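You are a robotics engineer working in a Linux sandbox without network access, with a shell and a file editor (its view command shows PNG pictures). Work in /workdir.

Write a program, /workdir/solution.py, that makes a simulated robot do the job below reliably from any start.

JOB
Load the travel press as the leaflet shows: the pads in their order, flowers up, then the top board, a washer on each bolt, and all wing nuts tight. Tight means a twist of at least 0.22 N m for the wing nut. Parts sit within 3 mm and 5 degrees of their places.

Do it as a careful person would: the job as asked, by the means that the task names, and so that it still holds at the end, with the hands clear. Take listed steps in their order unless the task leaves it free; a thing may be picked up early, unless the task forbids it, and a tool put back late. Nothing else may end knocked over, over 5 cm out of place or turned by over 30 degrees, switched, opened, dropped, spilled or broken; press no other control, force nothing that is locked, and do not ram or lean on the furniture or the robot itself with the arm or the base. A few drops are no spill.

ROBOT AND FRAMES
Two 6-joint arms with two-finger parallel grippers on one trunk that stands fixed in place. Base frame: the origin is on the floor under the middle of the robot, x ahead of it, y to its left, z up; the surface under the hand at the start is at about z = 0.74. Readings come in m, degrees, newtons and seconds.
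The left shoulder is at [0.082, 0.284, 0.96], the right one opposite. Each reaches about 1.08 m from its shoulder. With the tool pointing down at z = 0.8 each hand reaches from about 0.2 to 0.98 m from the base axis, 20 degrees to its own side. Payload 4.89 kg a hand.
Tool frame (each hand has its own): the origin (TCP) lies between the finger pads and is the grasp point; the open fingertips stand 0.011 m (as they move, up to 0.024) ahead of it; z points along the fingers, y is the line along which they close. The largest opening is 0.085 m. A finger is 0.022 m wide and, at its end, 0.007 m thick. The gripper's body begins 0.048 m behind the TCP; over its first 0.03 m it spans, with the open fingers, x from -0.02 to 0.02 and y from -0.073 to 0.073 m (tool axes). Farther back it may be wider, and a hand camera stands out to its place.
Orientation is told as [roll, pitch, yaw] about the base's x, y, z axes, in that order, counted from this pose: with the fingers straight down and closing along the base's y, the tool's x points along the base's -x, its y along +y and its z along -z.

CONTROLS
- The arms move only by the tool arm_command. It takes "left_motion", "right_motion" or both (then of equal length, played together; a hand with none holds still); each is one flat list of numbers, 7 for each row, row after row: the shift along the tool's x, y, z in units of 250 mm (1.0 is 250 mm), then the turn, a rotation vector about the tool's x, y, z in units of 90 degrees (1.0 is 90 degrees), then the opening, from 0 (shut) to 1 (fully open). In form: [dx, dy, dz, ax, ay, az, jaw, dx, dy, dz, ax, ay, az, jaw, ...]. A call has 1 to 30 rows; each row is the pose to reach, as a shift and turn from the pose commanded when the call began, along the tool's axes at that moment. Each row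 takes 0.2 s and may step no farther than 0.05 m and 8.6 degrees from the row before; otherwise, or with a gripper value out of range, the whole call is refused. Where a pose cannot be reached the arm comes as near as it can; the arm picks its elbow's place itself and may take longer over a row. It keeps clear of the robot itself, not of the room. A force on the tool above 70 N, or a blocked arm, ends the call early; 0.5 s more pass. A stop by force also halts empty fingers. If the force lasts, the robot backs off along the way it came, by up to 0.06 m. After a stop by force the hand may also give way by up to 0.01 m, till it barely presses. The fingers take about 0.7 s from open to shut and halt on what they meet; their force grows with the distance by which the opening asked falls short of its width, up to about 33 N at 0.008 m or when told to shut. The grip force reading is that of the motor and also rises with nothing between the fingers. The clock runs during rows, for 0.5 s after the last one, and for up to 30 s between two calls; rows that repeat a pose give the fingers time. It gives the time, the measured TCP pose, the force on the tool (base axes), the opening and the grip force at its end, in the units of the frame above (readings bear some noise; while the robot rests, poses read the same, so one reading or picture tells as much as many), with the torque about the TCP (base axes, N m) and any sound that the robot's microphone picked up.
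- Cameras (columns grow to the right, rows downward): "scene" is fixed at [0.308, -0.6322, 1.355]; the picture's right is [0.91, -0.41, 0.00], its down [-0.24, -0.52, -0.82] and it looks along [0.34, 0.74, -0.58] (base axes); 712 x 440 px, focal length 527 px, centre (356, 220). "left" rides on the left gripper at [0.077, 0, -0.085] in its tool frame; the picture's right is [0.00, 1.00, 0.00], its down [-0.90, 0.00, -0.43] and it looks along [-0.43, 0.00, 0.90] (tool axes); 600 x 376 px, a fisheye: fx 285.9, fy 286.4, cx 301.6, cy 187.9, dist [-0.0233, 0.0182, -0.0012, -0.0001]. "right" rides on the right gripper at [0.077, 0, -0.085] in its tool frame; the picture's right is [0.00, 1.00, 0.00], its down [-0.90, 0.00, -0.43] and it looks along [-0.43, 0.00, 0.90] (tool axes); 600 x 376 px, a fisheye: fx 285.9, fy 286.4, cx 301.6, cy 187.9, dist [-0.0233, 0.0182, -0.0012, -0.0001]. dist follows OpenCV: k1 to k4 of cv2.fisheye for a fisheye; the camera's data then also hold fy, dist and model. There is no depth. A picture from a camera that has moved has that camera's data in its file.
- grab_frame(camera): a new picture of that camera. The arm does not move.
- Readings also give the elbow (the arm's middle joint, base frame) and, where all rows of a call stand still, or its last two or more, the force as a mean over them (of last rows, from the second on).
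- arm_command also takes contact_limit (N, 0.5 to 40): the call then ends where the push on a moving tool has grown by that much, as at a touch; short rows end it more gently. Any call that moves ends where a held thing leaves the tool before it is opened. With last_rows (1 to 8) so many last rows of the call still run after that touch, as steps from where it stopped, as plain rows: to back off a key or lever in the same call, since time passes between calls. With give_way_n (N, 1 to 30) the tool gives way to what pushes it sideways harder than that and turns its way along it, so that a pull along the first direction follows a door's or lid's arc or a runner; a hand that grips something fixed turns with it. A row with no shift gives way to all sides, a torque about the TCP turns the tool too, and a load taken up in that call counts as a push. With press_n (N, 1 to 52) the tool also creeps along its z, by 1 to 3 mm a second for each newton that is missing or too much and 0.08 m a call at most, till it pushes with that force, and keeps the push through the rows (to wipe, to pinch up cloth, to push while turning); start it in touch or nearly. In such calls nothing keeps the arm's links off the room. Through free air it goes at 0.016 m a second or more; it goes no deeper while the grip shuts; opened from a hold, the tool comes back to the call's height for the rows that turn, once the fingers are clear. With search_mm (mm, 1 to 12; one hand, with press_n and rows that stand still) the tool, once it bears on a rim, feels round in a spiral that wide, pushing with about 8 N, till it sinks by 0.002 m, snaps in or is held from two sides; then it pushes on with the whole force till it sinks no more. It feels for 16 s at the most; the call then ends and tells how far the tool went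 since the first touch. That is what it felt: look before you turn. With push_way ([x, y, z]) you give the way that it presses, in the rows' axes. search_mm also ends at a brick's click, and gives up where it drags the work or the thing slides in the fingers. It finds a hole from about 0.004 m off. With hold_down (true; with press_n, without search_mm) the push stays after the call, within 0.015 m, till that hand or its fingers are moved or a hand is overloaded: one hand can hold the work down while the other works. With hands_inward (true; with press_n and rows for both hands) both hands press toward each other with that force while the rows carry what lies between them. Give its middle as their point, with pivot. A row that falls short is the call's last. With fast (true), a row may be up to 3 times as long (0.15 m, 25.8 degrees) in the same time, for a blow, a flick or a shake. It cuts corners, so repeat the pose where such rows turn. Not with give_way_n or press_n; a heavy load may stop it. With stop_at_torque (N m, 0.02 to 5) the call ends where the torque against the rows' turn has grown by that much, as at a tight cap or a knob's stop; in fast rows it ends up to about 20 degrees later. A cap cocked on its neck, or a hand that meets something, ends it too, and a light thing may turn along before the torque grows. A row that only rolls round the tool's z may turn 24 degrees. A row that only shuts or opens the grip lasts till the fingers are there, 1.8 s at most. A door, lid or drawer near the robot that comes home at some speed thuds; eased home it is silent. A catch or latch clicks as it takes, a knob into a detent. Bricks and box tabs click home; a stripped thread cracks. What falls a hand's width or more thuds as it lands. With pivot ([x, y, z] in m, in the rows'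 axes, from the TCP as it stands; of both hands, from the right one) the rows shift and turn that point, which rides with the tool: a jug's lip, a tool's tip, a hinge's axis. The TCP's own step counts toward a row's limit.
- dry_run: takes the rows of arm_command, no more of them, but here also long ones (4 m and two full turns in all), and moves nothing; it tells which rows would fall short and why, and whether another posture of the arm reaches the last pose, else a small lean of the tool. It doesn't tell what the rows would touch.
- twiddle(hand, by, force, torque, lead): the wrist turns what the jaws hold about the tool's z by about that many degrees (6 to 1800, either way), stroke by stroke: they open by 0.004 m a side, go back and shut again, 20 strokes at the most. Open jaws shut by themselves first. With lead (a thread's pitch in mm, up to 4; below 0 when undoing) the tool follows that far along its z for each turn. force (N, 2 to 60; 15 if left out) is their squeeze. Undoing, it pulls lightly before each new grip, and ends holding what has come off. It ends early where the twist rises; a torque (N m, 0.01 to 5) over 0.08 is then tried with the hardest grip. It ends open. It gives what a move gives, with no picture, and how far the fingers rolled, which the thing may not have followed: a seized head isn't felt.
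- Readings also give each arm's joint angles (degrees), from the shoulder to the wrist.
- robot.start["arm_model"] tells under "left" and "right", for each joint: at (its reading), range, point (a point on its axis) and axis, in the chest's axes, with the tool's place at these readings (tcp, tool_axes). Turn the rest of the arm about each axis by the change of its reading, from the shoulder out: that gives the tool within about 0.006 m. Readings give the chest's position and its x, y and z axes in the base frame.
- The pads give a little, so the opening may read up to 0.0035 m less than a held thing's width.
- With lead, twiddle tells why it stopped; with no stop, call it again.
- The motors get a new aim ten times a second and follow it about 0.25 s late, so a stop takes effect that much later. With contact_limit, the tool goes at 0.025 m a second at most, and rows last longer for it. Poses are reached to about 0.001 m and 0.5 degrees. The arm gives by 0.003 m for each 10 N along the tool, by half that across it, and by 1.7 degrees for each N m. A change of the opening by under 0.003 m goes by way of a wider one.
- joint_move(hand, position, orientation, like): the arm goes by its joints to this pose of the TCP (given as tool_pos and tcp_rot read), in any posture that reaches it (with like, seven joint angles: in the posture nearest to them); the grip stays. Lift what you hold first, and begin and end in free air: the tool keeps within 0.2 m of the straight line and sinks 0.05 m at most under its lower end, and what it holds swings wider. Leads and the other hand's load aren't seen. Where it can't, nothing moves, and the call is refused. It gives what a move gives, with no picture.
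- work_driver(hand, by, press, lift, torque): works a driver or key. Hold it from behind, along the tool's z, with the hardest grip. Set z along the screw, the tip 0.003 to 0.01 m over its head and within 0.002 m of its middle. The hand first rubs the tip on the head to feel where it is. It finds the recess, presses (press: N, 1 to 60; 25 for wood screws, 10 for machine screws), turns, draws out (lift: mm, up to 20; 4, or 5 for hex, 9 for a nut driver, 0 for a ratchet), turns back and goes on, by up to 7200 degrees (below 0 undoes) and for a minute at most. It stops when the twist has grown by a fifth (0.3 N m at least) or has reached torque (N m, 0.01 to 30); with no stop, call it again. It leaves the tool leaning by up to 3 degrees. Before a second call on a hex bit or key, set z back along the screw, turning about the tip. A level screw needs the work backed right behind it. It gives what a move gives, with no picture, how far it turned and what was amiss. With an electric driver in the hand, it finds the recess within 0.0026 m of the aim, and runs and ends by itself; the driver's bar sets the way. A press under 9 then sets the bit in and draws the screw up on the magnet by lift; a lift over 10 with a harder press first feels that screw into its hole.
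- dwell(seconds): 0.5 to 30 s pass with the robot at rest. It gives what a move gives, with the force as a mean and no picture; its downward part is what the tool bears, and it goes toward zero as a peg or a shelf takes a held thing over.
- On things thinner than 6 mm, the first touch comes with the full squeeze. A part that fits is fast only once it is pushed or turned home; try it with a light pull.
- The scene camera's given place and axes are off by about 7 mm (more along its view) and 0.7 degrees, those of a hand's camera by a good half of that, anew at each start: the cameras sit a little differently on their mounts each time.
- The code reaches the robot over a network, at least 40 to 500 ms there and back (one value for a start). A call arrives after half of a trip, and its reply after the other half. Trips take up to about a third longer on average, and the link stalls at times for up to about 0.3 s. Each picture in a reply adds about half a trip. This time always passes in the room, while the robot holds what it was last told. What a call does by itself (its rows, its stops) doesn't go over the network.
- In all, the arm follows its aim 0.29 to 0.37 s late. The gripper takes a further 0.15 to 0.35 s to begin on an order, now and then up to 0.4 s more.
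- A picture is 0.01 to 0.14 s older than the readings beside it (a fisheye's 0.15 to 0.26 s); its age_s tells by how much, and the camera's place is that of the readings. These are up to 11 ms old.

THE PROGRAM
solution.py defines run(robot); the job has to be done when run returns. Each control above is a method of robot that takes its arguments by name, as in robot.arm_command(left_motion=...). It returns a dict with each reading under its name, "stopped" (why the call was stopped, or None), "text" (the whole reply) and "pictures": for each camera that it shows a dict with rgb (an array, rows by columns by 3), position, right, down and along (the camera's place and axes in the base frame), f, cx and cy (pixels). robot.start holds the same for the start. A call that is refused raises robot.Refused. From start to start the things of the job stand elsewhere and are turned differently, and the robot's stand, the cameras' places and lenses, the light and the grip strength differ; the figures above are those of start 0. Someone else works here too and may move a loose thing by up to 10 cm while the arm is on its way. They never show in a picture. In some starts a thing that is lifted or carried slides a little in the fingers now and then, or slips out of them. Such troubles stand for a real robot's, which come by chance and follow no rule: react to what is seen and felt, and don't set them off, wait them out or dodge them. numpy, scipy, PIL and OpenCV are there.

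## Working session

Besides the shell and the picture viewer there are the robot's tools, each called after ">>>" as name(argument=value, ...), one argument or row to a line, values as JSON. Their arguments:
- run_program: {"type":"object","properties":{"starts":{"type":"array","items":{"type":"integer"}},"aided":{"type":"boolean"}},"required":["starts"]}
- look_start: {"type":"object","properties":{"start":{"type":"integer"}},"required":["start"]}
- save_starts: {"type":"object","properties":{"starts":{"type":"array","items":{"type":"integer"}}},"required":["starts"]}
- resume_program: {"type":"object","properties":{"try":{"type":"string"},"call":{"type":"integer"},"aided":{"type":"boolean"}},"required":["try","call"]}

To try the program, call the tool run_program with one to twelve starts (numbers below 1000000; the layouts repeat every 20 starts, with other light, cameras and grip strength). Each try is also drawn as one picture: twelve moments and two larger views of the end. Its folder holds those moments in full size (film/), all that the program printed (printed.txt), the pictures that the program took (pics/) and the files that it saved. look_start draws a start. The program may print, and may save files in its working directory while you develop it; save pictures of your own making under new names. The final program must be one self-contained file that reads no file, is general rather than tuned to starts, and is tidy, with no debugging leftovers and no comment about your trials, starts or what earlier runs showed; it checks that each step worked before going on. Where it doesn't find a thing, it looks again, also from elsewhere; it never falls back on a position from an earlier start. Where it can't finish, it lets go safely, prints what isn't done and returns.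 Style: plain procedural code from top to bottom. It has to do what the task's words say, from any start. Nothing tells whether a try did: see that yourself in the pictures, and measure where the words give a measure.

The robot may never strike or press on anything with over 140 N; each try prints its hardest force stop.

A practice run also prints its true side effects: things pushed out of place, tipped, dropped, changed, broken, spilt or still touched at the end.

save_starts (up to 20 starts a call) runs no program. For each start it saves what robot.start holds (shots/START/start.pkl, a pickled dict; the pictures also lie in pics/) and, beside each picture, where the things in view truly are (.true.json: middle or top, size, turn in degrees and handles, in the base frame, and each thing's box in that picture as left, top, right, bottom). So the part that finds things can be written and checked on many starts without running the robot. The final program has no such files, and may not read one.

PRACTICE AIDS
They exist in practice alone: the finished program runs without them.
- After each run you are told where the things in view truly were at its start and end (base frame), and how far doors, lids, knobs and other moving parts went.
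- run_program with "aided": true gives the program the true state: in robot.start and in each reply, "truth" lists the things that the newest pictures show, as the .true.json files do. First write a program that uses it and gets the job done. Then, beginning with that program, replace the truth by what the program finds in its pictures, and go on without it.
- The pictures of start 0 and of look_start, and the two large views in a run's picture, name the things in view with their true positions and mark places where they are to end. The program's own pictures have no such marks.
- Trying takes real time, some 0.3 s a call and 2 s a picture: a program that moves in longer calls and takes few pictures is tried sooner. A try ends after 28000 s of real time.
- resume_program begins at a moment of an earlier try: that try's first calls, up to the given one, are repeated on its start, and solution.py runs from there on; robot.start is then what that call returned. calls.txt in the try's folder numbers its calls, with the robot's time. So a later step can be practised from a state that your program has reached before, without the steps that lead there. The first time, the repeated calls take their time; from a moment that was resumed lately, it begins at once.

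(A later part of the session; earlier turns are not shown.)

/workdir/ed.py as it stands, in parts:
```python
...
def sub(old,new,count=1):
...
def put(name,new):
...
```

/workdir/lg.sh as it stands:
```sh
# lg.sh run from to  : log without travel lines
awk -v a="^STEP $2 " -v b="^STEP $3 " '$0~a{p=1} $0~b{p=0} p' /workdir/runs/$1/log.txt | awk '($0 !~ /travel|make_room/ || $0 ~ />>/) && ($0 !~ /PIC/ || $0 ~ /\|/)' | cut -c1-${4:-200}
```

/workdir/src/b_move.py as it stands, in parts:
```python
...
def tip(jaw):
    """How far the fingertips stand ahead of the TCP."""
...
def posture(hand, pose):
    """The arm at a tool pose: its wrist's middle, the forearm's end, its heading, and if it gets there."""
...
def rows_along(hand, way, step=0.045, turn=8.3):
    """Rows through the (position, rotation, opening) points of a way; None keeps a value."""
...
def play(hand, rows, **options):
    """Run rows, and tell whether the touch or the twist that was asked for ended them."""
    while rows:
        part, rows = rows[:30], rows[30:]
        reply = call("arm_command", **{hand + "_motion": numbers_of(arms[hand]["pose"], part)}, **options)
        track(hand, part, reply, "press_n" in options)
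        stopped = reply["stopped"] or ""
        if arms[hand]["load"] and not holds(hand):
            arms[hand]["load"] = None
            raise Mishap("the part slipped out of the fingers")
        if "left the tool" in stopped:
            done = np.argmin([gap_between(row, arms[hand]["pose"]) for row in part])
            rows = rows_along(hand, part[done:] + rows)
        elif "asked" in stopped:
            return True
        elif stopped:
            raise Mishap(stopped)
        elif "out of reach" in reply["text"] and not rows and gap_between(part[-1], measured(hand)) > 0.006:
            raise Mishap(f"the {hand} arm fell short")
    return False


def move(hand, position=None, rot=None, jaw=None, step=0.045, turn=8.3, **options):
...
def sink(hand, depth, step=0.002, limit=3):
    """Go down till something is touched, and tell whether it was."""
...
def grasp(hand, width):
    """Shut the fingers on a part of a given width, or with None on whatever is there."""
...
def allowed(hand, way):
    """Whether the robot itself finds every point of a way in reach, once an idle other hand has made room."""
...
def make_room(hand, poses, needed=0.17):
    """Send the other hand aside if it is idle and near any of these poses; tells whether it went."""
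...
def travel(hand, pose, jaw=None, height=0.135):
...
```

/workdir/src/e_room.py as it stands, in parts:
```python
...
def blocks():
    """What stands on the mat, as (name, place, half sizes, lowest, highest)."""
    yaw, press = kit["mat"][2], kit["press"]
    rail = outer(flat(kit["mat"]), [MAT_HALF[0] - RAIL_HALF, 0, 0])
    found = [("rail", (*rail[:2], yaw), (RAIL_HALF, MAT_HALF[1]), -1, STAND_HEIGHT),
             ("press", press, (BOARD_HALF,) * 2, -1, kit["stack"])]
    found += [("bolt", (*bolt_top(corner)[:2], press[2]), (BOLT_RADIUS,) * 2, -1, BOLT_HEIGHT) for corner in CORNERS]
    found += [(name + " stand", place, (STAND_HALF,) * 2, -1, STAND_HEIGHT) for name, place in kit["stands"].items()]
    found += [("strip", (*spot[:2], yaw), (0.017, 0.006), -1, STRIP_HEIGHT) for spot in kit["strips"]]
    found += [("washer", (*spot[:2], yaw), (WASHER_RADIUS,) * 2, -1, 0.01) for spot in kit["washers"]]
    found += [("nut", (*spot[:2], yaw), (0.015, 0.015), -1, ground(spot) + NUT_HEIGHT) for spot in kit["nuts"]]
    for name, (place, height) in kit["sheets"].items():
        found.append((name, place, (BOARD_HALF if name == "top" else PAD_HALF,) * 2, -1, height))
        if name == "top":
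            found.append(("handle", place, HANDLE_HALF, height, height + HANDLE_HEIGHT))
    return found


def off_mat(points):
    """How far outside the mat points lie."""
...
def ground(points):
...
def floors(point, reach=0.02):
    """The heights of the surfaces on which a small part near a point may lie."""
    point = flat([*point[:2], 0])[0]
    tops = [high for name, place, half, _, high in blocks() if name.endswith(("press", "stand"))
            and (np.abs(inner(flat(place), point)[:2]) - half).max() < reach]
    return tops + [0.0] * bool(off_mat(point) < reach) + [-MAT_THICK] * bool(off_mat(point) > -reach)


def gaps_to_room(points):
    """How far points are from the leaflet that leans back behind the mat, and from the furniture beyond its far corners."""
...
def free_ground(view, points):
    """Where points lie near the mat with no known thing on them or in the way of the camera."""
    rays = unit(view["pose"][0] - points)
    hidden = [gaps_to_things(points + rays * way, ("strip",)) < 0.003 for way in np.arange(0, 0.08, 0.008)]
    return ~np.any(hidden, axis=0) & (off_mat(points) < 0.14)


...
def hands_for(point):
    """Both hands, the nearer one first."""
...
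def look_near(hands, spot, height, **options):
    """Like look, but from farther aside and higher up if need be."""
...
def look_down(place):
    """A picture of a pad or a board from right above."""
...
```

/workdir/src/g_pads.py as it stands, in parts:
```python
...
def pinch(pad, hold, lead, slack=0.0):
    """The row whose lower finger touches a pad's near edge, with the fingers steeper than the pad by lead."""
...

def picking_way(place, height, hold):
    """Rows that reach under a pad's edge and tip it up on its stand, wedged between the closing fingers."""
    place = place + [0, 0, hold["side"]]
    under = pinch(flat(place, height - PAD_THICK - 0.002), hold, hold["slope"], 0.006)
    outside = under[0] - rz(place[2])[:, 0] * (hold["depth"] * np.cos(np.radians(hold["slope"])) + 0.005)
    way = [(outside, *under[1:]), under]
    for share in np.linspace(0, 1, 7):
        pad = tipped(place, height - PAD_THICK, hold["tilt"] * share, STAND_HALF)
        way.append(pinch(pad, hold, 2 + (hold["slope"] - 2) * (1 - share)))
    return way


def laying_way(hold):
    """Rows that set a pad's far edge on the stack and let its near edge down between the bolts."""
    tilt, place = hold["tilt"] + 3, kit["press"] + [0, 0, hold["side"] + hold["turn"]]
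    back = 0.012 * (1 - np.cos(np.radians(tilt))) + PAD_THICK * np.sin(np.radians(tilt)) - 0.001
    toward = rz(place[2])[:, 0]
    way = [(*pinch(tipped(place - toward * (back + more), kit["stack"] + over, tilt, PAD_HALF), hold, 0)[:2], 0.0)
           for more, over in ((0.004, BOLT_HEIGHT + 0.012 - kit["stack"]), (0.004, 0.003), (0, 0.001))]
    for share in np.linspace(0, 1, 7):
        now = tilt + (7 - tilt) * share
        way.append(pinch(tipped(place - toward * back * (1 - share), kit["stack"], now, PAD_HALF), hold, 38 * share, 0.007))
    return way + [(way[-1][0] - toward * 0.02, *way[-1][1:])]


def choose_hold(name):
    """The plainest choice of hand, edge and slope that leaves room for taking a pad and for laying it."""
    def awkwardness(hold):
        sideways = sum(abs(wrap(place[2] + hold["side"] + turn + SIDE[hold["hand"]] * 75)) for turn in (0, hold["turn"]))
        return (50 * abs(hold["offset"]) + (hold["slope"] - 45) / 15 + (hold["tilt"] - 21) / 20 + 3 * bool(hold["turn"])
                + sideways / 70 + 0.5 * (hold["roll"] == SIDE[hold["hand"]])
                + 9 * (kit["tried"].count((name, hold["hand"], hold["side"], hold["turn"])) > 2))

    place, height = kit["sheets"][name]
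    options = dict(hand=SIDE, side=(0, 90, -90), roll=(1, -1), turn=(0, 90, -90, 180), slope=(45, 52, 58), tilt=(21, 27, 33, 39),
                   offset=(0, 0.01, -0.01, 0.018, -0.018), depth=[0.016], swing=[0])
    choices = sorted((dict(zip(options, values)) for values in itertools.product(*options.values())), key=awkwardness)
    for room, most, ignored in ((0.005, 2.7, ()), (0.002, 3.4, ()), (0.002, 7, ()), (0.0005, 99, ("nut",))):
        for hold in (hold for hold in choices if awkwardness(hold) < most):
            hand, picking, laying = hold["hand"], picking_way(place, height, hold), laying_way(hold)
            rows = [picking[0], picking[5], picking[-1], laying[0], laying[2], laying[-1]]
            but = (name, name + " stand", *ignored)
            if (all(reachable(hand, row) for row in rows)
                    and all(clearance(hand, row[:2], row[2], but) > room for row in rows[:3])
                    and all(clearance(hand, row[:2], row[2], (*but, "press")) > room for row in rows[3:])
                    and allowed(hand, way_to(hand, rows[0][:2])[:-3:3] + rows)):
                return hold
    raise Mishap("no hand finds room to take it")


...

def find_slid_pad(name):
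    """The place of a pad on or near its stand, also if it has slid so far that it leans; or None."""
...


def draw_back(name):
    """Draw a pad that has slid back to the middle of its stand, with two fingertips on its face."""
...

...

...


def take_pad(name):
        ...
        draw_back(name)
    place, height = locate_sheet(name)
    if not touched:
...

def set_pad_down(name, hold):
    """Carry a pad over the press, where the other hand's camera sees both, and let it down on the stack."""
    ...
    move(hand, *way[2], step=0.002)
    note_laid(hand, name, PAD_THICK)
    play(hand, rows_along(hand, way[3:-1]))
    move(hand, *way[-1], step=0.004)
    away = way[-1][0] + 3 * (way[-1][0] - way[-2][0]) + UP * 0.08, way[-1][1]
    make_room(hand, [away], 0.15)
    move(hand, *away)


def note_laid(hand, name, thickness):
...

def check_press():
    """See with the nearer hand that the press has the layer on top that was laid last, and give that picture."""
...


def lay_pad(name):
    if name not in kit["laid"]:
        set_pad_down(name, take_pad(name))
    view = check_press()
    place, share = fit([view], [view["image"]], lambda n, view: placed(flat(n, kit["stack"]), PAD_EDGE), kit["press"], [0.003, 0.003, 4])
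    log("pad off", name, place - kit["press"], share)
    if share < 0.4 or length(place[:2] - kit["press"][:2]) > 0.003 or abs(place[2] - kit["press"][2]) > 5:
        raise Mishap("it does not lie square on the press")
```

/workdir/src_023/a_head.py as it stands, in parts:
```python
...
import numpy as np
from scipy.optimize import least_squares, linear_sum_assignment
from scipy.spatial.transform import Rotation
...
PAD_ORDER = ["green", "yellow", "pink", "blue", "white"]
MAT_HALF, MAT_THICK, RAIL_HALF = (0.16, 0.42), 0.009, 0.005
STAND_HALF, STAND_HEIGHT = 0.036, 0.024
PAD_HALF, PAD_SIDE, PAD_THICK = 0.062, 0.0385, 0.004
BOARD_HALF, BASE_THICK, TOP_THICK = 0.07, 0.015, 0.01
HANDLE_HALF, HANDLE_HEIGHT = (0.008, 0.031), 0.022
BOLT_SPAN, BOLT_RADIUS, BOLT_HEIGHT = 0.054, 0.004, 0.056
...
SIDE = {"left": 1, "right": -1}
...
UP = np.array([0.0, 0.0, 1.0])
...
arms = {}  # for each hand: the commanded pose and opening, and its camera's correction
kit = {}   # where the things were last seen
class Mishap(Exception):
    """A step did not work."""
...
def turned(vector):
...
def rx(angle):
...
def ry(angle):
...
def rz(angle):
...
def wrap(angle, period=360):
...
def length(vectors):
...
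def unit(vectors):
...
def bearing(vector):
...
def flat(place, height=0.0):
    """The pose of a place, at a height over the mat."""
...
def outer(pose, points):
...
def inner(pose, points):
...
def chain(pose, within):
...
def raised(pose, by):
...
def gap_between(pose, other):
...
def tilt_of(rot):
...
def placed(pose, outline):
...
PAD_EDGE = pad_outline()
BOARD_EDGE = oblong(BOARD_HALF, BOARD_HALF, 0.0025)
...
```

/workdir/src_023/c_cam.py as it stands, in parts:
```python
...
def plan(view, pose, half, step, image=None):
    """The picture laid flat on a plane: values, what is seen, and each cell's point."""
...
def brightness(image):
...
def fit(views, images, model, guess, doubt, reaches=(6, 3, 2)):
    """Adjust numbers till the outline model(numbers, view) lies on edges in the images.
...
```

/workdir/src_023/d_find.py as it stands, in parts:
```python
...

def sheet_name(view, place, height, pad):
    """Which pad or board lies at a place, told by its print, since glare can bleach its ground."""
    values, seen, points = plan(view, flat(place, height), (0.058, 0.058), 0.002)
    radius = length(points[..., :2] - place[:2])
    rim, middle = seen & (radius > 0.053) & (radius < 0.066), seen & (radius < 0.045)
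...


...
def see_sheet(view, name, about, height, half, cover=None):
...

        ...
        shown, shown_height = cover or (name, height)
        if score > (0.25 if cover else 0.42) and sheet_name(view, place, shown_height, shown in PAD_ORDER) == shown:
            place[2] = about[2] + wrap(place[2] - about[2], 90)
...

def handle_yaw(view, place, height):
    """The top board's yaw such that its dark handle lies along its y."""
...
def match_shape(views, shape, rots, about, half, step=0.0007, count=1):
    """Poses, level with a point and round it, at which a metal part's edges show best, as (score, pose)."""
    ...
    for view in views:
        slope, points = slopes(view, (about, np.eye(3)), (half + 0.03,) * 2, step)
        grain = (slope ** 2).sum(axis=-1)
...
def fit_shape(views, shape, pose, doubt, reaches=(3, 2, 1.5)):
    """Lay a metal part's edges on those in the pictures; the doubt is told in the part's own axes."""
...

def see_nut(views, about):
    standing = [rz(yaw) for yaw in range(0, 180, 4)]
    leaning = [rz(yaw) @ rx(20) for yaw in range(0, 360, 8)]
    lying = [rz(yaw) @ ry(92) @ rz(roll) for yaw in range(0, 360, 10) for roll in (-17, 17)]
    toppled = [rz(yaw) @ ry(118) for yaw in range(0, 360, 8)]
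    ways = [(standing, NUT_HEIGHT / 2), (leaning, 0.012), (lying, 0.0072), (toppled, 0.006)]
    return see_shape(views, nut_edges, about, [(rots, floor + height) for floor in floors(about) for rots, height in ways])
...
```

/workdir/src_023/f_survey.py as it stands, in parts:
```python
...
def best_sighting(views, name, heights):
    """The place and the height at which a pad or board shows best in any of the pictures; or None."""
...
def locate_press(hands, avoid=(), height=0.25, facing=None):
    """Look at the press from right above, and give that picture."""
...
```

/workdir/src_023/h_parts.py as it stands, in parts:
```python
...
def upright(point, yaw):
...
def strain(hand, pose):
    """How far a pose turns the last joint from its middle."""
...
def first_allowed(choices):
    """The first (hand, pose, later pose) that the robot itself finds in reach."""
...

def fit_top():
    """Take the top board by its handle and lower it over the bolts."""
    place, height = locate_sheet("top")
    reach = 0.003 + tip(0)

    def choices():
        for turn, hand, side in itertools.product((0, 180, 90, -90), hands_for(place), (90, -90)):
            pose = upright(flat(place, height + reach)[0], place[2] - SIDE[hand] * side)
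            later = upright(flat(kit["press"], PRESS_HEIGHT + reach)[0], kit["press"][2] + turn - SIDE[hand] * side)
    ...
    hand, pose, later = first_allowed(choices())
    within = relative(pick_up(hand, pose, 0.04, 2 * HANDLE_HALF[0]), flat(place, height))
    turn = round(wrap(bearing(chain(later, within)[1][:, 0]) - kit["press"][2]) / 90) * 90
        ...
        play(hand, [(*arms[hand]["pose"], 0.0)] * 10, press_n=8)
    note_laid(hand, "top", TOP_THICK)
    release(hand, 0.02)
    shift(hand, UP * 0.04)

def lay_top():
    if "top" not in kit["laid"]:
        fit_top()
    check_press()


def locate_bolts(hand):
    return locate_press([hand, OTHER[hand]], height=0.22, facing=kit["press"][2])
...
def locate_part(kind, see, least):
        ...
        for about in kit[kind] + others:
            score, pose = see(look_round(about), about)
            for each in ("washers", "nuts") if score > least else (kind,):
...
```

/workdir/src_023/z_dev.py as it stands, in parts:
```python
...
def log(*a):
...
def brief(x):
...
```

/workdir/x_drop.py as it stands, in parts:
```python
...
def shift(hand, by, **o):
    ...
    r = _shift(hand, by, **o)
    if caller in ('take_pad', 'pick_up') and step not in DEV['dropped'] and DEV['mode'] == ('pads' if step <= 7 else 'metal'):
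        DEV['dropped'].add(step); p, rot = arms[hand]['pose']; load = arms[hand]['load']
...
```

```bash
cd /workdir && sh lg.sh 024_start53 15 16 420 | head -30; grep -n "leaf" runs/024_start53/log.txt | cut -c1-260
```

```text
STEP 15 start_nut ((-1, -1),) call 691
   = see_nut [0.558, [[0.7404, -0.2126, 0.7472], [-91.7, 75.0, 108.4]]]  6.8s
aside right [[0.7326, -0.2155, 0.7658], [-180.0, 25.0, -159.9]] [[0.8083, -0.0168, 0.7673], [180.0, -65.0, 90.0]]
707 1256.2 start_nut/take_nut/stand_nut/put_aside/pick_up/come_down/centre r [732.9,-215.3,789.9] [0.3,-24.9,19.9] [0.7,-1.0,0.1] T 0.01 o 49.3 0.1  
708 1258.1 start_nut/take_nut/stand_nut/put_aside/pick_up/come_down/sink r [732.3,-216.6,769.1] [0.3,-24.9,19.9] [-0.7,0.5,-0.4] T 0.02 o 49.3 0.0  
709 1259.1 start_nut/take_nut/stand_nut/put_aside/pick_up/come_down/centre r [732.9,-215.2,769.3] [0.3,-24.9,19.9] [-0.2,-0.6,0.2] T -0.02 o 49.3 0.1  
710 1261.2 start_nut/take_nut/stand_nut/put_aside/pick_up/come_down/sink r [733.1,-215.6,765.1] [0.3,-24.9,19.9] [0.7,0.2,0.5] T 0.01 o 49.3 0.2 >> TOUCH 
711 1263.4 start_nut/take_nut/stand_nut/put_aside/pick_up/grasp r [732.6,-215.5,765.7] [0.2,-24.9,20.0] [-0.5,0.5,2.5] T 0.05 o 38.3 28.4  
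712 1264.6 start_nut/take_nut/stand_nut/put_aside/pick_up r [733.3,-216.6,772.6] [0.3,-24.7,20.0] [0.0,-0.5,-0.9] T 0.01 o 0.2 18.7 >> stopped in row 3 (right hand): the held thing left the tool; the commanded pose is now the measured one | wing[750,-212,753]-103,47
PRINT start_nut (-1, -1) - the part slipped out of the fingers
713 1266.6 let_go r [731.8,-216.0,884.3] [0.2,-24.8,20.0] [0.4,0.1,-0.1] T 0.0 o 0.2 22.8  | wing[751,-212,753]-122,40
   = see_press True [0.6961, 0.0867, 45.3168] 0.3s
   = note_metal None [[], [[0.6218, 0.4499, 0.753], [0.7536, -0.2106, 0.753]]] 4.1s
   = see_nut [0.1883, [[0.6239, 0.4454, 0.7481], [99.0, 66.5, 60.2]]]  4.4s
   = see_nut [0.3054, [[0.7523, -0.2105, 0.753], [21.0, -0.7, -48.4]]]  7.6s
PRINT start_nut (-1, -1) - no more nuts are in sight
775 1364.2 let_go l [559.3,436.6,883.2] [-0.5,10.1,-75.1] [0.3,0.2,0.2] T 0.0 o 85.3 0.1  
776 1365.8 let_go r [798.2,-246.8,884.6] [-0.2,9.8,45.0] [0.4,-0.8,0.7] T 0.0 o 84.6 0.0  
   = see_press True [0.6962, 0.087, 45.2637] 0.3s
   = note_metal None [[], [[0.614, 0.4475, 0.753], [0.7532, -0.2109, 0.753]]] 4.4s
   = see_nut [0.2312, [[0.6187, 0.4594, 0.7454], [173.2, 69.9, -84.1]]]  3.4s
   = see_nut [0.3408, [[0.7517, -0.2111, 0.7527], [32.7, -1.0, -48.1]]]  7.2s
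PRINT start_nut (-1, -1) - no more nuts are in sight
839 1464.8 let_go l [555.6,430.4,882.6] [-0.2,9.7,-75.1] [0.1,0.3,-0.6] T -0.04 o 85.3 0.1  
840 1466.4 let_go r [796.3,-251.2,884.9] [-0.1,9.8,45.1] [-0.1,0.0,-0.5] T -0.01 o 84.6 0.1  
   = see_press True [0.6962, 0.0867, 45.3531] 0.5s
   = note_metal None [[], [[0.6161, 0.4488, 0.753], [0.7526, -0.2109, 0.753]]] 5.6s
   = see_nut [0.2298, [[0.62, 0.4603, 0.7465], [-176.8, 70.3, -74.4]]]  4.8s
   = see_nut [0.304, [[0.7521, -0.2109, 0.753], [25.4, -2.1, -47.6]]]  7.9s
PRINT start_nut (-1, -1) - no more nuts are in sight
2:1 1.1  r [698.7,-293.6,996.0] [0.0,0.0,0.0] [-0.2,-0.2,-0.4] T 0.01 o 85.3 0.1  | green[620,267,775]-42,0 yello[400,265,775]-49,0 pink[511,376,775]-43,0 blue[509,156,775]-47,0 white[984,-98,775]-41,0 top[866,11,765]-45,0 washe[755,-51,758]-45,0 washe[802,-98
642:756 1329.5 start_nut/take_nut/locate_part/look_round/look_near/look/travel/steer l [593.4,486.4,809.8] [-0.1,19.8,-130.2] [0.2,-0.6,0.7] T -0.01 o 85.3 0.0  | leaf[834,390,873]-39,0
```

```bash
cd /workdir && for r in 024_start6 024_start0; do sh lg.sh $r 8 10 200 | grep -E "TOUCH|grasp |pick_up [lr]|in hand|see_washer|aside" | grep -v "seat/" | head -22; echo; done; grep -h -A7 "^aside" runs/018*/log.txt runs/024_start[45]*/log.txt runs/017*/log.txt | grep -E "^aside|grasp |pick_up [lr]" | sed 's/start_nut.take_nut.stand_nut.put_aside.//' | cut -c1-170
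```

```text
   = see_washer [0.8817, [[0.4982, -0.3179, 0.7575], [0.4, 0.8, 179.7]]]  0.4s
309 526.6 lay_washer/pick_up/grasp r [497.6,-318.3,777.9] [0.0,0.1,-0.3] [-0.1,0.9,-0.5] T -0.03 o 24.2 23.5  | washe[498,-318,758]-90,1
310 528.3 lay_washer/pick_up r [497.0,-317.9,807.3] [0.0,0.1,-0.3] [-0.8,1.4,0.7] T 0.04 o 24.2 23.0  | washe[497,-318,788]-90,1
311 529.3 lay_washer/pick_up r [498.1,-320.6,807.4] [0.0,0.1,-0.3] [-0.4,-0.6,-0.3] T 0.02 o 24.2 23.9  | washe[498,-321,788]-90,1
312 530.8 lay_washer/pick_up r [498.1,-320.6,807.4] [0.0,0.1,-0.3] [-0.4,0.0,0.4] T -0.01 o 32.1 0.1  | washe[498,-306,755]-92,25
313 532.5 lay_washer/pick_up r [498.1,-320.6,807.4] [0.0,0.1,-0.3] [-0.2,0.0,1.3] T 0.0 o 0.0 19.5  
   = see_washer [0.8709, [[0.4979, -0.2518, 0.7578], [-0.1, 0.3, -0.0]]]  0.5s
370 611.8 lay_washer/pick_up/grasp r [497.4,-252.0,777.6] [-0.1,0.0,-0.2] [-0.3,-0.7,0.5] T -0.02 o 24.0 24.0  | washe[498,-252,758]-90,1
371 613.4 lay_washer/pick_up r [497.6,-251.9,807.3] [-0.1,0.0,-0.2] [-0.7,0.3,-0.2] T 0.01 o 24.0 23.9  | washe[498,-252,788]-90,1
375 623.7 lay_washer/feel_bolt/sink r [604.8,79.9,825.2] [-0.1,0.0,-0.2] [-0.6,-0.4,1.4] T -0.03 o 24.0 23.7 >> TOUCH | washe[605,80,806]-90,1
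in hand 0.68 [ 0.0003 -0.      0.    ] -0.0006 0 [-0.0005  0.      0.0198]
   = see_washer [0.8466, [[0.4982, -0.1858, 0.7576], [-0.4, 1.3, 119.8]]]  0.6s
403 659.0 lay_washer/pick_up/grasp r [497.5,-186.6,777.6] [0.0,0.0,-0.2] [0.7,-0.3,-0.5] T -0.01 o 24.0 23.5  | washe[498,-186,758]-90,1
404 660.6 lay_washer/pick_up r [497.1,-187.2,807.1] [0.0,0.0,-0.2] [-0.6,-0.7,0.4] T 0.01 o 24.0 23.7  | washe[498,-187,787]-90,1
405 661.9 lay_washer/pick_up r [495.3,-177.1,806.8] [-0.1,0.0,-0.2] [0.1,-0.9,-0.9] T -0.02 o 24.0 23.9  | washe[496,-177,787]-90,1
406 663.4 lay_washer/pick_up r [495.2,-177.0,806.8] [0.0,0.0,-0.2] [-0.3,-0.4,0.5] T 0.01 o 31.8 0.0  | washe[496,-165,750]-90,0
407 665.1 lay_washer/pick_up r [495.2,-177.0,806.8] [0.0,0.0,-0.2] [0.2,-0.1,0.0] T -0.04 o 0.0 19.1  
   = see_washer [0.9336, [[0.4957, -0.1644, 0.7499], [0.1, -0.5, 179.9]]]  0.6s
462 743.0 lay_washer/pick_up/come_down/sink r [495.2,-158.1,771.9] [0.3,0.0,90.0] [-0.2,0.4,0.0] T 0.02 o 35.9 0.0 >> TOUCH 
463 744.9 lay_washer/pick_up/grasp r [495.7,-157.9,774.8] [0.2,0.1,90.0] [-1.2,-0.2,7.2] T 0.02 o 0.1 13.9  
   = see_washer [0.9271, [[0.4974, -0.1644, 0.7497], [-0.2, -0.1, -88.7]]]  0.5s
520 829.2 lay_washer/pick_up/come_down/sink r [496.9,-157.3,772.1] [0.2,0.2,89.7] [0.6,0.2,0.2] T 0.01 o 35.6 0.1 >> TOUCH 

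   = see_washer [0.8906, [[0.598, -0.2176, 0.7579], [-0.2, 0.9, 151.7]]]  0.4s
274 459.5 lay_washer/pick_up/grasp r [598.1,-217.6,777.3] [-0.1,-0.1,0.2] [-0.1,0.9,0.2] T 0.03 o 23.9 32.9  | washe[598,-218,758]-90,1
275 461.2 lay_washer/pick_up r [598.5,-217.9,807.4] [-0.1,-0.1,0.2] [-0.6,-0.8,-1.1] T -0.04 o 23.9 32.6  | washe[598,-218,788]-90,1
276 462.2 lay_washer/pick_up r [601.2,-221.8,808.3] [-0.1,0.0,0.2] [0.1,0.1,0.3] T 0.0 o 23.9 32.9  | washe[601,-222,789]-90,1
277 463.7 lay_washer/pick_up r [601.2,-221.7,808.3] [-0.1,-0.1,0.2] [-0.1,-0.2,0.3] T 0.03 o 31.7 0.1  | washe[601,-256,750]87,180
278 465.3 lay_washer/pick_up r [601.2,-221.7,808.3] [-0.1,-0.1,0.2] [0.0,-0.6,0.2] T 0.02 o 0.0 27.0  
   = see_washer [0.9643, [[0.6009, -0.2562, 0.7496], [0.5, 0.1, -90.5]]]  0.4s
335 545.0 lay_washer/pick_up/come_down/sink r [595.3,-259.9,771.9] [-0.2,0.0,29.9] [-0.1,-0.3,0.9] T -0.01 o 35.4 0.1 >> TOUCH 
336 546.7 lay_washer/pick_up/grasp r [595.3,-259.8,774.8] [-0.2,0.0,29.9] [-2.1,1.3,7.5] T -0.02 o 0.0 23.4  | washe[604,-259,750]86,180
   = see_washer [0.897, [[0.5979, -0.1517, 0.7577], [-0.1, 0.5, 150.5]]]  0.6s
394 628.3 lay_washer/pick_up/grasp r [598.5,-151.6,777.6] [-0.1,-0.1,-0.1] [-0.3,0.3,0.3] T 0.02 o 23.8 33.2  | washe[598,-152,758]-90,1
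395 630.0 lay_washer/pick_up r [597.6,-152.0,808.1] [-0.1,-0.1,-0.1] [-0.4,0.9,0.2] T -0.02 o 23.8 32.3  | washe[597,-152,789]-90,1
398 639.2 lay_washer/feel_bolt/sink r [705.7,179.8,825.4] [-0.2,0.1,0.4] [-0.2,-0.5,0.4] T 0.01 o 23.8 32.9 >> TOUCH | washe[705,180,806]-90,1
in hand 0.69 [-0.0003  0.0006 -0.    ] -0.0003 0 [ 0.0006 -0.      0.0199]
   = see_washer [0.9735, [[0.6025, -0.2568, 0.7496], [-0.5, -0.1, 87.8]]]  0.4s
425 676.1 lay_washer/pick_up/come_down/sink r [602.9,-257.0,772.0] [-0.2,0.1,0.1] [-0.7,-0.1,0.6] T -0.01 o 36.2 0.0 >> TOUCH 
426 677.7 lay_washer/pick_up/grasp r [602.9,-256.8,774.8] [-0.1,0.1,0.1] [-2.1,0.9,6.3] T 0.0 o 0.0 23.3  | washe[603,-257,750]86,180
   = see_washer [0.9364, [[0.6029, -0.2561, 0.7496], [-0.6, 0.0, 86.7]]]  0.4s
482 756.3 lay_washer/pick_up/come_down/sink r [597.3,-259.3,771.9] [0.0,0.0,30.1] [0.7,0.6,0.5] T 0.01 o 35.9 0.0 >> TOUCH 
483 758.0 lay_washer/pick_up/grasp r [597.2,-259.0,774.9] [0.0,-0.1,30.1] [-1.7,0.8,6.6] T 0.04 o 0.0 23.1  
   = see_washer [0.9737, [[0.6029, -0.256, 0.7496], [-0.0, -0.5, -0.0]]]  0.6s
540 840.5 lay_washer/pick_up/come_down/sink r [597.0,-259.9,771.8] [0.1,0.2,29.9] [0.0,-0.1,0.0] T -0.03 o 36.7 0.0 >> TOUCH 

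aside right [[0.2938, -0.3815, 0.7683], [180.0, -25.0, 159.5]] [[0.5962, -0.07, 0.7781], [180.0, -24.3, 180.0]]
751 1233.3 pick_up/grasp r [293.4,-381.2,768.3] [-0.3,25.3,-20.6] [0.8,-0.4,0.7] T -0.05 o 39.1 24.4  
752 1234.8 pick_up r [292.6,-380.5,798.1] [-0.3,25.3,-20.6] [0.2,-0.7,-0.7] T -0.05 o 39.1 24.8  | wing[289,-379,780]-111,0
aside right [[0.4602, -0.0486, 0.7765], [-180.0, -40.0, -143.2]] [[0.6503, -0.1397, 0.7771], [180.0, -39.9, 180.0]]
489 779.1 pick_up/grasp r [460.9,-48.3,777.0] [-0.1,40.1,36.8] [0.0,1.2,1.1] T -0.01 o 38.7 41.6  | wing[454,-53,759]127,1
490 780.5 pick_up r [460.0,-48.3,806.3] [-0.1,40.1,36.8] [-0.3,-1.4,-1.0] T 0.01 o 38.7 41.9  | wing[454,-53,789]127,1
aside right [[0.5054, -0.0686, 0.776], [180.0, 0.0, -0.9]] [[0.6877, -0.1196, 0.776], [180.0, 0.0, -0.9]]
428 709.6 pick_up/grasp r [505.8,-68.4,776.7] [0.1,0.1,179.0] [-0.3,-0.4,-0.5] T -0.02 o 15.6 34.4  
429 711.1 pick_up r [505.1,-69.1,806.4] [0.1,0.1,179.0] [0.0,-0.2,-0.4] T 0.0 o 15.6 34.9  | wing[509,-69,789]-1,0
aside right [[0.4518, -0.3728, 0.767], [180.0, 0.0, -170.1]] [[0.6928, -0.12, 0.776], [180.0, 0.0, -170.1]]
633 1151.0 pick_up/grasp r [451.5,-373.0,766.9] [0.1,0.2,10.1] [0.3,-0.9,-0.6] T 0.03 o 38.9 34.6  
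634 1152.6 pick_up r [450.2,-373.2,796.3] [0.2,0.2,10.1] [-0.1,0.8,0.1] T 0.01 o 38.9 35.0  | wing[450,-373,780]99,0
aside right [[0.5336, -0.3293, 0.7654], [180.0, 15.0, -93.6]] [[0.5552, -0.0319, 0.7661], [180.0, -65.0, 135.0]]
457 789.5 pick_up/grasp r [533.7,-329.2,764.6] [0.0,-14.8,86.4] [-1.5,0.4,6.0] T 0.01 o 38.6 23.8  | wing[534,-325,748]-4,90
458 791.1 pick_up r [533.2,-329.6,792.7] [0.0,-14.8,86.4] [0.8,-0.1,0.0] T -0.04 o 38.6 23.9  | wing[534,-326,775]-4,90
aside right [[0.6813, -0.0104, 0.767], [-180.0, 0.0, 170.4]] [[0.5278, -0.0204, 0.776], [-180.0, 0.0, 170.4]]
675 1210.2 pick_up/grasp r [681.4,-11.0,767.5] [0.0,-0.1,-9.7] [0.6,0.1,0.1] T 0.03 o 38.8 42.4  | wing[676,-10,750]80,2
676 1211.8 pick_up r [680.7,-12.2,797.4] [0.0,-0.1,-9.7] [-0.4,0.4,0.7] T 0.02 o 38.8 42.8  | wing[676,-11,781]80,2
aside right [[0.3973, 0.0072, 0.7784], [180.0, 25.0, 135.6]] [[0.5409, -0.168, 0.7784], [180.0, 25.0, 135.6]]
432 653.2 pick_up/grasp r [397.7,8.0,778.5] [-0.1,-24.8,-44.2] [1.1,1.3,-0.3] T 0.0 o 15.4 28.0  | wing[400,6,759]136,0
433 654.7 pick_up r [397.7,7.1,808.8] [-0.1,-24.8,-44.3] [-0.5,-0.1,0.0] T -0.04 o 15.4 27.7  | wing[400,5,790]136,0
aside right [[0.5008, -0.4677, 0.767], [180.0, 0.0, -80.7]] [[0.5436, -0.1747, 0.776], [180.0, 0.0, -80.7]]
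508 811.0 pick_up/grasp r [500.9,-468.7,767.4] [0.1,-0.1,99.3] [-0.8,-0.4,0.0] T 0.0 o 15.5 27.6  | wing[500,-463,752]-81,18
509 812.5 pick_up r [501.3,-467.6,797.5] [0.1,-0.1,99.3] [-0.4,0.1,-0.4] T -0.04 o 15.5 27.8  | wing[500,-462,782]-81,18
aside right [[0.3247, -0.1485, 0.767], [180.0, 0.0, -8.2]] [[0.5427, -0.1698, 0.776], [180.0, 0.0, -8.2]]
584 971.6 pick_up/grasp r [324.5,-149.3,767.2] [0.0,0.0,171.9] [0.8,-0.4,0.7] T -0.01 o 15.5 28.3  
585 973.1 pick_up r [324.2,-148.4,797.1] [0.1,0.0,172.0] [-0.2,-0.8,0.2] T -0.03 o 15.5 27.5  | wing[324,-148,780]-8,0
aside right [[0.3126, -0.3435, 0.7683], [180.0, -25.0, 165.9]] [[0.5461, -0.1697, 0.7783], [180.0, -24.1, 180.0]]
659 1126.9 pick_up/grasp r [312.4,-344.0,768.1] [0.1,25.0,-14.0] [0.1,-0.2,0.0] T -0.03 o 38.8 27.8  
660 1128.4 pick_up r [312.1,-343.7,799.0] [0.1,25.0,-14.0] [0.0,-0.1,-0.4] T -0.03 o 38.8 28.1  | wing[308,-343,781]76,0
aside right [[0.6393, -0.319, 0.774], [180.0, 0.0, 140.3]] [[0.573, -0.1001, 0.783], [180.0, 0.0, 140.3]]
598 1075.0 pick_up/grasp r [638.4,-317.5,773.6] [0.3,0.5,-39.4] [-0.2,0.3,3.4] T -0.01 o 9.3 27.7  | wing[633,-320,748]-39,94
599 1076.6 pick_up r [638.5,-318.1,802.4] [0.3,0.4,-39.4] [0.2,-0.4,0.4] T 0.0 o 9.3 27.5  | wing[633,-321,777]-39,94
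aside right [[0.5671, -0.105, 0.7744], [-180.0, 15.0, -135.6]] [[0.5856, -0.0875, 0.7663], [-180.0, -65.0, -135.0]]
622 1116.0 pick_up/grasp r [567.8,-104.8,774.1] [0.5,-15.1,44.3] [1.5,-2.6,3.1] T 0.02 o 38.2 28.0  | wing[570,-103,757]-45,90
623 1117.7 pick_up r [567.1,-104.9,802.3] [0.7,-15.1,44.2] [-0.6,-0.5,0.0] T 0.0 o 38.2 27.6  | wing[569,-103,785]-45,90
aside right [[1.0068, -0.2061, 0.7675], [180.0, -40.0, -44.9]] [[0.8033, 0.0067, 0.7768], [180.0, -39.0, -45.0]]
553 953.9 pick_up/grasp r [1007.1,-205.9,767.8] [-0.1,39.8,135.0] [0.3,-0.6,0.9] T 0.03 o 38.6 28.8  | wing[1013,-211,750]45,0
554 955.5 pick_up r [1007.1,-207.6,797.4] [-0.1,39.8,135.0] [-0.1,-0.3,0.2] T -0.01 o 38.6 28.7  | wing[1012,-213,780]45,0
aside right [[0.7326, -0.2155, 0.7658], [-180.0, 25.0, -159.9]] [[0.8083, -0.0168, 0.7673], [180.0, -65.0, 90.0]]
711 1263.4 pick_up/grasp r [732.6,-215.5,765.7] [0.2,-24.9,20.0] [-0.5,0.5,2.5] T 0.05 o 38.3 28.4  
712 1264.6 pick_up r [733.3,-216.6,772.6] [0.3,-24.7,20.0] [0.0,-0.5,-0.9] T 0.01 o 0.2 18.7 >> stopped in row 3 (right hand): the held thing left the tool; the commanded
aside right [[0.6774, 0.1092, 0.776], [180.0, 0.0, -165.0]] [[0.5729, 0.0303, 0.776], [180.0, 0.0, -165.0]]
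524 951.2 pick_up/grasp r [677.3,109.9,775.4] [0.2,-0.2,15.0] [0.2,-0.1,-0.4] T 0.02 o 15.4 42.9  | wing[677,110,759]15,0
525 953.0 pick_up r [677.8,109.1,805.3] [0.2,-0.2,15.0] [-0.6,-0.4,-0.5] T 0.03 o 15.4 42.5  | wing[677,109,789]15,0
aside right [[0.3585, -0.1838, 0.767], [180.0, 0.0, -78.7]] [[0.5732, -0.0194, 0.776], [180.0, 0.0, -78.7]]
570 1141.6 pick_up/grasp r [358.3,-183.1,766.9] [0.1,0.2,101.3] [-0.1,0.8,-0.7] T -0.01 o 15.7 26.3  
571 1143.4 pick_up r [358.7,-182.6,796.6] [0.1,0.2,101.3] [0.2,-0.3,-0.3] T 0.0 o 15.7 25.6  | wing[359,-183,780]102,0
aside right [[0.639, -0.3188, 0.774], [180.0, 0.0, 141.5]] [[0.573, -0.0, 0.783], [180.0, 0.0, 141.5]]
190 1185.7 pick_up/grasp r [638.6,-319.0,771.1] [0.0,-0.1,-38.6] [-0.8,0.6,1.5] T -0.01 o 12.2 26.1  | wing[633,-321,747]-52,96
191 1187.3 pick_up r [637.8,-320.6,800.0] [0.1,-0.1,-38.6] [-0.1,0.3,-0.1] T -0.06 o 12.2 25.1  | wing[633,-323,776]-52,96
aside right [[0.5646, -0.0045, 0.7744], [-180.0, 15.0, -139.1]] [[0.5854, -0.0125, 0.7662], [180.0, -65.0, 135.0]]
215 1232.0 pick_up/grasp r [563.9,-5.0,773.8] [-0.2,-15.1,41.1] [-1.2,1.6,5.1] T -0.01 o 38.0 26.0  
216 1233.3 pick_up r [563.2,-5.7,784.0] [-0.4,-15.0,41.1] [-0.9,0.4,0.4] T -0.02 o 0.0 9.6 >> stopped in row 4 (right hand): the held thing left the tool; the commanded p
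```

```bash
cd /workdir && cp -r src src_024 && cat > e41.py <<'E'
from ed import *
# --- general pose of a sheet
sub('''def sheet_name(view, place, height, pad):
    """Which pad or board lies at a place, told by its print, since glare can bleach its ground."""
    values, seen, points = plan(view, flat(place, height), (0.058, 0.058), 0.002)
    radius = length(points[..., :2] - place[:2])''','''def sheet_name(view, face, pad):
    """Which pad or board has its face at a pose, told by its print, since glare can bleach its ground."""
    values, seen, points = plan(view, face, (0.058, 0.058), 0.002)
    radius = length(points - face[0])''')
sub('sheet_name(view, place, shown_height, shown in PAD_ORDER)','sheet_name(view, flat(place, shown_height), shown in PAD_ORDER)')
put('handle_yaw','''
def by_handle(view, face):
    """The top board's pose such that its dark handle lies along its y."""
    def shade(pose):
        values, _, _ = plan(view, chain(pose, (UP * HANDLE_HEIGHT, np.eye(3))), (0.004, 0.026), 0.002)
        return np.median(brightness(values))
    return min(face, (face[0], face[1] @ rz(90)), key=shade)
''')
sub("(half + 0.03,) * 2, step)","(half + max(0.03, 34 * step),) * 2, step)")
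sub('''def see_nut(views, about):''','''def see_fallen(views, name, about):
    """The pose of the face of a pad or the top board that lies or leans within 4 cm of a point; or None."""
    def edges(toward):
        return PAD_EDGE if name in PAD_ORDER else BOARD_EDGE

    leans = [np.eye(3)] + [turned(rz(way)[:, 0] * tilt) for way in range(0, 360, 45) for tilt in (12, 24, 36)]
    rots = [rz(kit["mat"][2]) @ lean @ rz(yaw) for lean in leans for yaw in range(-42, 45, 6)]
    found = [match_shape(views, edges, rots, flat([*about[:2], 0], height)[0], 0.04, 0.003)[0] for height in (0.012, 0.028, 0.044, 0.06)]
    found = [fit_shape(views, edges, pose, [0.004] * 3 + [6] * 3, (6, 4, 3, 2)) for score, pose in found if score > 0.4
             and any(sheet_name(view, pose, name in PAD_ORDER) == name for view in views)]
    face, share = max(found, key=lambda each: each[1], default=(None, 0))
    log("fallen", name, brief(about), share)
    return face if share > 0.6 else None


def see_nut(views, about):''')
put('look_round','''
def look_round(spot, height):
    """Three pictures of a spot from different places."""
    views = [look_near(hands_for(spot), spot, height + 0.01, facing=kit["mat"][2], lean=10)]
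    hand, eye = views[0]["hand"], views[0]["pose"][0]
    facing = bearing(-arms[hand]["pose"][1][:, 0])
    return views + [look_near([hand], eye + rz(facing) @ [-1, side, 0] * 0.37 * height, height, facing=facing, lean=10)
                    for side in (1, -1)]
''')
sub("see(look_round(about), about)","see(look_round(about, 0.16 + max(floors(about))), about)")
put('locate_sheet','''
def search_sheet(name):
    """The pose of a pad or the top board that has fallen anywhere on the mat, and a picture of it."""
    mat = flat(kit["mat"])
    last = inner(mat, [*kit["sheets"][name][0][:2], kit["level"]])
    for y in sorted(np.arange(-3, 4) * 0.21 + last[1], key=lambda y: abs(y - 0.9 * last[1])):
        if abs(y) < MAT_HALF[1] + 0.05:
            views = look_round(outer(mat, [0, y, 0]), 0.3)
            spots = [np.array([x, y + aside, 0]) for x in np.arange(-0.175, 0.15, 0.07) for aside in (0, 0.07, -0.07)]
            for spot in sorted(spots, key=lambda spot: length(spot - last)):
                face = see_fallen(views, name, outer(mat, spot))
                if face:
                    highest = face[0][2] - kit["level"] + BOARD_HALF * length(face[1][:2, 2])
                    kit["sheets"][name] = np.array([*face[0][:2], bearing(face[1][:, 0])]), highest
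                    return face, views[1]
    raise Mishap("it is not in sight")


def locate_sheet(name):
    """The pose of the face of a loose pad or the top board, from right above or else by a search."""
    for _ in range(2):
        before = kit["sheets"][name][0]
        view = look_down(before)
        found = best_sighting([view], name, [TOP_THICK] if name == "top" else [STAND_HEIGHT + PAD_THICK, PAD_THICK])
        kit["sheets"][name] = found or kit["sheets"][name]
        if length(kit["sheets"][name][0][:2] - before[:2]) < 0.03:
            break
    face, view = (flat(*found), view) if found else search_sheet(name)
    return by_handle(view, face) if name == "top" else face
''')
# --- pads
put('tipped','''
def tipped(pad, tilt, pivot):
    """The pose of a pad's underside with its near edge (toward -x) raised about a line at x = pivot."""
    return chain(pad, (np.array([pivot, 0, 0]) - ry(tilt) @ [pivot, 0, 0], ry(tilt)))
''')
put('picking_way','''
def picking_way(face, hold):
    """Rows that reach under a pad's edge and tip it up, wedged between the closing fingers."""
    pad = chain(face, (-UP * PAD_THICK, rz(hold["side"])))
    rise = -np.degrees(np.arcsin(pad[1][2, 0]))
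    lead, tilt = max(hold["slope"] - rise, 5), max(hold["tilt"] - rise, 2)
    under = pinch(raised(pad, -0.002), hold, lead, 0.006)
    way = [(under[0] - pad[1][:, 0] * (hold["depth"] * np.cos(np.radians(lead)) + 0.005), *under[1:]), under]
    return way + [pinch(tipped(pad, tilt * share, STAND_HALF), hold, lead + (2 - lead) * share) for share in np.linspace(0, 1, 7)]
''')
sub('tipped(place - toward * (back + more), kit["stack"] + over, tilt, PAD_HALF)','tipped(flat(place - toward * (back + more), kit["stack"] + over), tilt, PAD_HALF)')
sub('''        now = tilt + (7 - tilt) * share
        way.append(pinch(tipped(place - toward * back * (1 - share), kit["stack"], now, PAD_HALF), hold, 38 * share, 0.007))''','''        pad = tipped(flat(place - toward * back * (1 - share), kit["stack"]), tilt + (7 - tilt) * share, PAD_HALF)
        way.append(pinch(pad, hold, 38 * share, 0.007))''')
sub('''def choose_hold(name):
    """The plainest choice of hand, edge and slope that leaves room for taking a pad and for laying it."""''','''def choose_hold(name, face):
    """The plainest choice of hand, edge and slope that leaves room for taking a pad and for laying it; or None."""''')
sub('abs(wrap(place[2] + hold["side"] + turn','abs(wrap(yaw + hold["side"] + turn')
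sub('''    place, height = kit["sheets"][name]
    options''','''    yaw = bearing(face[1][:, 0])
    options''')
sub("picking_way(place, height, hold), laying_way(hold)","picking_way(face, hold), laying_way(hold)")
sub('''but = (name, name + " stand", *ignored)''','''but = (name, *ignored)''')
sub('''                return hold
    raise Mishap("no hand finds room to take it")''','''                return hold
    return None''')
sub('''[(name + " stand", place, (STAND_HALF,) * 2, -1, STAND_HEIGHT) for name, place in kit["stands"].items()]''','''[("stand", place, (STAND_HALF,) * 2, -1, STAND_HEIGHT) for place in kit["stands"].values()]''')
sub('''name.endswith(("press", "stand"))''','''name in ("press", "stand")''')
put('find_slid_pad','')
put('draw_back','''
def draw_back(face, home):
    """Draw a pad some way back to its pose on its stand, with two fingertips on its face."""
    off = (face[0] - home[0]) * [1, 1, 0]
    way, swing = unit(off) * min(length(off), 0.044), bearing(home[1][:, 0]) - bearing(face[1][:, 0])
    spot = face[0] + UP * tip(0) - unit(off - face[1][:, 2] * (off @ face[1][:, 2])) * min(length(off - way / 2), 0.042)
    poses = [(hand, upright(spot, bearing(way) + turn)) for hand in hands_for(spot) for turn in (0, 180, 90, -90)]
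    hand, pose, later = first_allowed((hand, pose, (spot - way, rz(swing) @ pose[1])) for hand, pose in poses if strain(hand, pose) < 120)
    travel(hand, raised(pose, 0.015), 0.028)
    sink(hand, 0.019 + max(spot[2] - tip(0) - home[0][2], 0), 0.002)
    move(hand, arms[hand]["pose"][0] - way, later[1], step=0.004, turn=3, press_n=4)
    shift(hand, UP * 0.02, step=0.005)


def in_press(face, thickness):
    """Whether a pad or the top board lies level on the stack, where the bolts hold it in its place."""
    miss = inner(flat(kit["press"], kit["stack"] + thickness), face[0])
    return length(miss) < 0.01 and abs(miss[2]) < 0.005 and tilt_of(face[1]) < 5
''')
put('take_pad','''
def take_pad(name, face):
    """Pinch a pad's edge and lift it; one that has slid is first drawn back onto its stand. Gives the hold."""
    home = flat(kit["stands"].get(name, kit["sheets"][name][0]), STAND_HEIGHT + PAD_THICK)
    for draws in range(8):
        slid = draws < 5 and gap_between(face, home) > 0.012 and length(face[0] - home[0]) < 0.075
        hold = None if slid else choose_hold(name, face)
        if hold or gap_between(face, home) < 0.004:
            break
        draw_back(face, home)
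        face = locate_sheet(name)
    if not hold:
        raise Mishap("no hand finds room to take it")
    kit["tried"].append((name, hold["hand"], hold["side"], hold["turn"]))
    hand, way = hold["hand"], picking_way(face, hold)
    make_room(hand, way)
    travel(hand, raised(way[0], 0.025), way[0][2])
    if sink(hand, 0.025, 0.005, 4) or move(hand, *way[1], step=0.004, contact_limit=4):
        move(hand, *raised(way[0], 0.003), step=0.006)
        raise Mishap("the fingers met something beside it")
    try:
        if hold["tilt"] < 30:  # shutting anew from ajar gives the full squeeze, but a steep pad would slide meanwhile
            play(hand, rows_along(hand, way[2:]))
            play(hand, rows_along(hand, [(None, None, 0.0085), (None, None, 0.0)]))
        else:
            play(hand, rows_along(hand, way[2:6] + [(*row[:2], 0.0) for row in way[6:]]))
        grasp(hand, PAD_THICK)
    except Mishap:
        play(hand, rows_along(hand, way[::-1], 0.006))
        raise
    arms[hand]["way back"] = way[::-1]
    shift(hand, UP * 0.03, step=0.012)
    return hold
''')
sub("def set_pad_down(name, hold):","def set_pad_down(hold):")
sub('''    note_laid(hand, name, PAD_THICK)
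''','''    arms[hand]["load"] = None
''')
sub('''    make_room(hand, [away], 0.15)
    move(hand, *away)''','''    away = away if allowed(hand, [(*away, None)]) else raised(way[-1], 0.08)
    make_room(hand, [away], 0.15)
    move(hand, *away)''')
put('note_laid','')
put('check_press','''
def check_layer(name, thickness):
    """See with the nearer hand that a pad or the top board lies square on the stack, and only then count it as laid."""
    before = {"laid": kit["laid"], "stack": kit["stack"], "sheets": {**kit["sheets"], name: (kit["press"], BOLT_HEIGHT)}}
    kit.update(laid=kit["laid"] + [name], stack=kit["stack"] + thickness)
    del kit["sheets"][name]
    hands = sorted(SIDE, key=lambda hand: length(posture(hand, arms[hand]["pose"])[0][:2] - kit["press"][:2]))
    try:
        view = locate_press(hands, facing=bearing(-arms[hands[0]]["pose"][1][:, 0]))
        if name in PAD_ORDER and not lies_square(view):
            raise Mishap("it does not lie square on the press")
    except Mishap:
        kit.update(before)
        raise
''')
sub('''def check_layer(''','''def lies_square(view):
    """Whether a pad's outline shows on the stack within 3 mm and 5 degrees of its place."""
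    found = [fit([view], [view["image"]], lambda n, view: placed(flat(n, kit["stack"]), PAD_EDGE),
                 kit["press"] + rz(kit["press"][2] + way)[:, 0] * 0.0015, [0.001, 0.001, 2], (2, 2)) for way in range(0, 360, 90)]
    log("pad off", *[(brief((place - kit["press"]) * [1000, 1000, 1]), round(share, 2)) for place, share in found])
    return any(share > 0.4 and length(place[:2] - kit["press"][:2]) < 0.003 and abs(place[2] - kit["press"][2]) < 5
               for place, share in found)


def check_layer(''')
put('lay_pad','''
def lay_pad(name):
    face = locate_sheet(name)
    if not in_press(face, PAD_THICK):
        set_pad_down(take_pad(name, face))
    check_layer(name, PAD_THICK)
''')
sub('''def fit_top():''','''def fit_top(face):''')
sub('''    place, height = locate_sheet("top")
''','')
sub('''hands_for(place), (90, -90)):
            pose = upright(flat(place, height + reach)[0], place[2] - SIDE[hand] * side)''','''hands_for(face[0]), (90, -90)):
            pose = chain(face, upright(UP * reach, -SIDE[hand] * side))''')
sub("2 * HANDLE_HALF[0]), flat(place, height))","2 * HANDLE_HALF[0]), face)")
sub('''    note_laid(hand, "top", TOP_THICK)
''','')
put('lay_top','''
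def lay_top():
    face = locate_sheet("top")
    if not in_press(face, TOP_THICK):
        fit_top(face)
    check_layer("top", TOP_THICK)
''')
# --- metal
sub("return ~np.any(hidden, axis=0) & (off_mat(points) < 0.14)","""return ~np.any(hidden, axis=0) & (off_mat(points) < 0.14) & (gaps_to_room(points) > 0.05)""")
sub("leaning = [rz(yaw) @ rx(20) for yaw in range(0, 360, 8)]","leaning = [rz(yaw) @ lean for yaw in range(0, 360, 10) for lean in (rx(20), rx(42), ry(25), ry(48))]")
sub("(leaning, 0.012)","(leaning, 0.0125)")
sub("from scipy.optimize import least_squares, linear_sum_assignment","from scipy.optimize import least_squares")
E
python e41.py && python mk.py && ls runs/024_start59/*.pkl | sed -n '17,40p' | xargs -n1 basename | tr '\n' ' '; grep -n "PIC\|see_nut" runs/024_start53/log.txt | sed -n '/s1[0-9][0-9]/,$p' | cut -c1-90 | sed -n '18,50p'
```

```text
1810 lines
unused: ['__doc__']
s017_left_locate_press.pkl s018_left_look_down.pkl s019_left_look_down.pkl s020_left_look_down.pkl s021_left_look_down.pkl s022_left_look_down.pkl s023_left_look_down.pkl s024_left_locate_sheet.pkl s025_left_look_down.pkl s026_right_locate_sheet.pkl s027_left_look_down.pkl s028_left_locate_sheet.pkl s029_left_look_down.pkl s030_left_locate_sheet.pkl s031_left_look_down.pkl s032_right_locate_sheet.pkl s033_left_look_down.pkl s034_left_look_down.pkl s035_left_look_down.pkl s036_left_look_down.pkl s037_left_look_down.pkl s038_left_look_down.pkl s039_left_look_down.pkl s040_left_locate_sheet.pkl 665:790 PIC s115_left_search_metal.pkl 
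667:794 PIC s116_left_search_metal.pkl 
669:798 PIC s117_left_search_metal.pkl 
671:802 PIC s118_right_search_metal.pkl 
673:806 PIC s119_right_search_metal.pkl 
675:810 PIC s120_right_search_metal.pkl 
677:814 PIC s121_right_search_metal.pkl 
680:818 PIC s122_left_look_round.pkl 
682:822 PIC s123_left_look_round.pkl 
684:826 PIC s124_left_look_round.pkl 
685:   = see_nut [0.2312, [[0.6187, 0.4594, 0.7454], [173.2, 69.9, -84.1]]]  3.4s
687:830 PIC s125_right_look_round.pkl 
689:834 PIC s126_right_look_round.pkl 
691:838 PIC s127_right_look_round.pkl 
692:   = see_nut [0.3408, [[0.7517, -0.2111, 0.7527], [32.7, -1.0, -48.1]]]  7.2s
699:846 PIC s128_left_locate_press.pkl 
702:850 PIC s129_left_search_metal.pkl 
704:854 PIC s130_left_search_metal.pkl 
706:858 PIC s131_left_search_metal.pkl 
708:862 PIC s132_left_search_metal.pkl 
710:866 PIC s133_right_search_metal.pkl 
712:870 PIC s134_right_search_metal.pkl 
714:874 PIC s135_right_search_metal.pkl 
716:878 PIC s136_right_search_metal.pkl 
719:882 PIC s137_left_look_round.pkl 
721:886 PIC s138_left_look_round.pkl 
723:890 PIC s139_left_look_round.pkl 
724:   = see_nut [0.2298, [[0.62, 0.4603, 0.7465], [-176.8, 70.3, -74.4]]]  4.8s
726:894 PIC s140_right_look_round.pkl 
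728:898 PIC s141_right_look_round.pkl 
730:902 PIC s142_right_look_round.pkl 
731:   = see_nut [0.304, [[0.7521, -0.2109, 0.753], [25.4, -2.1, -47.6]]]  7.9s
738:910 PIC s143_left_locate_press.pkl 
```

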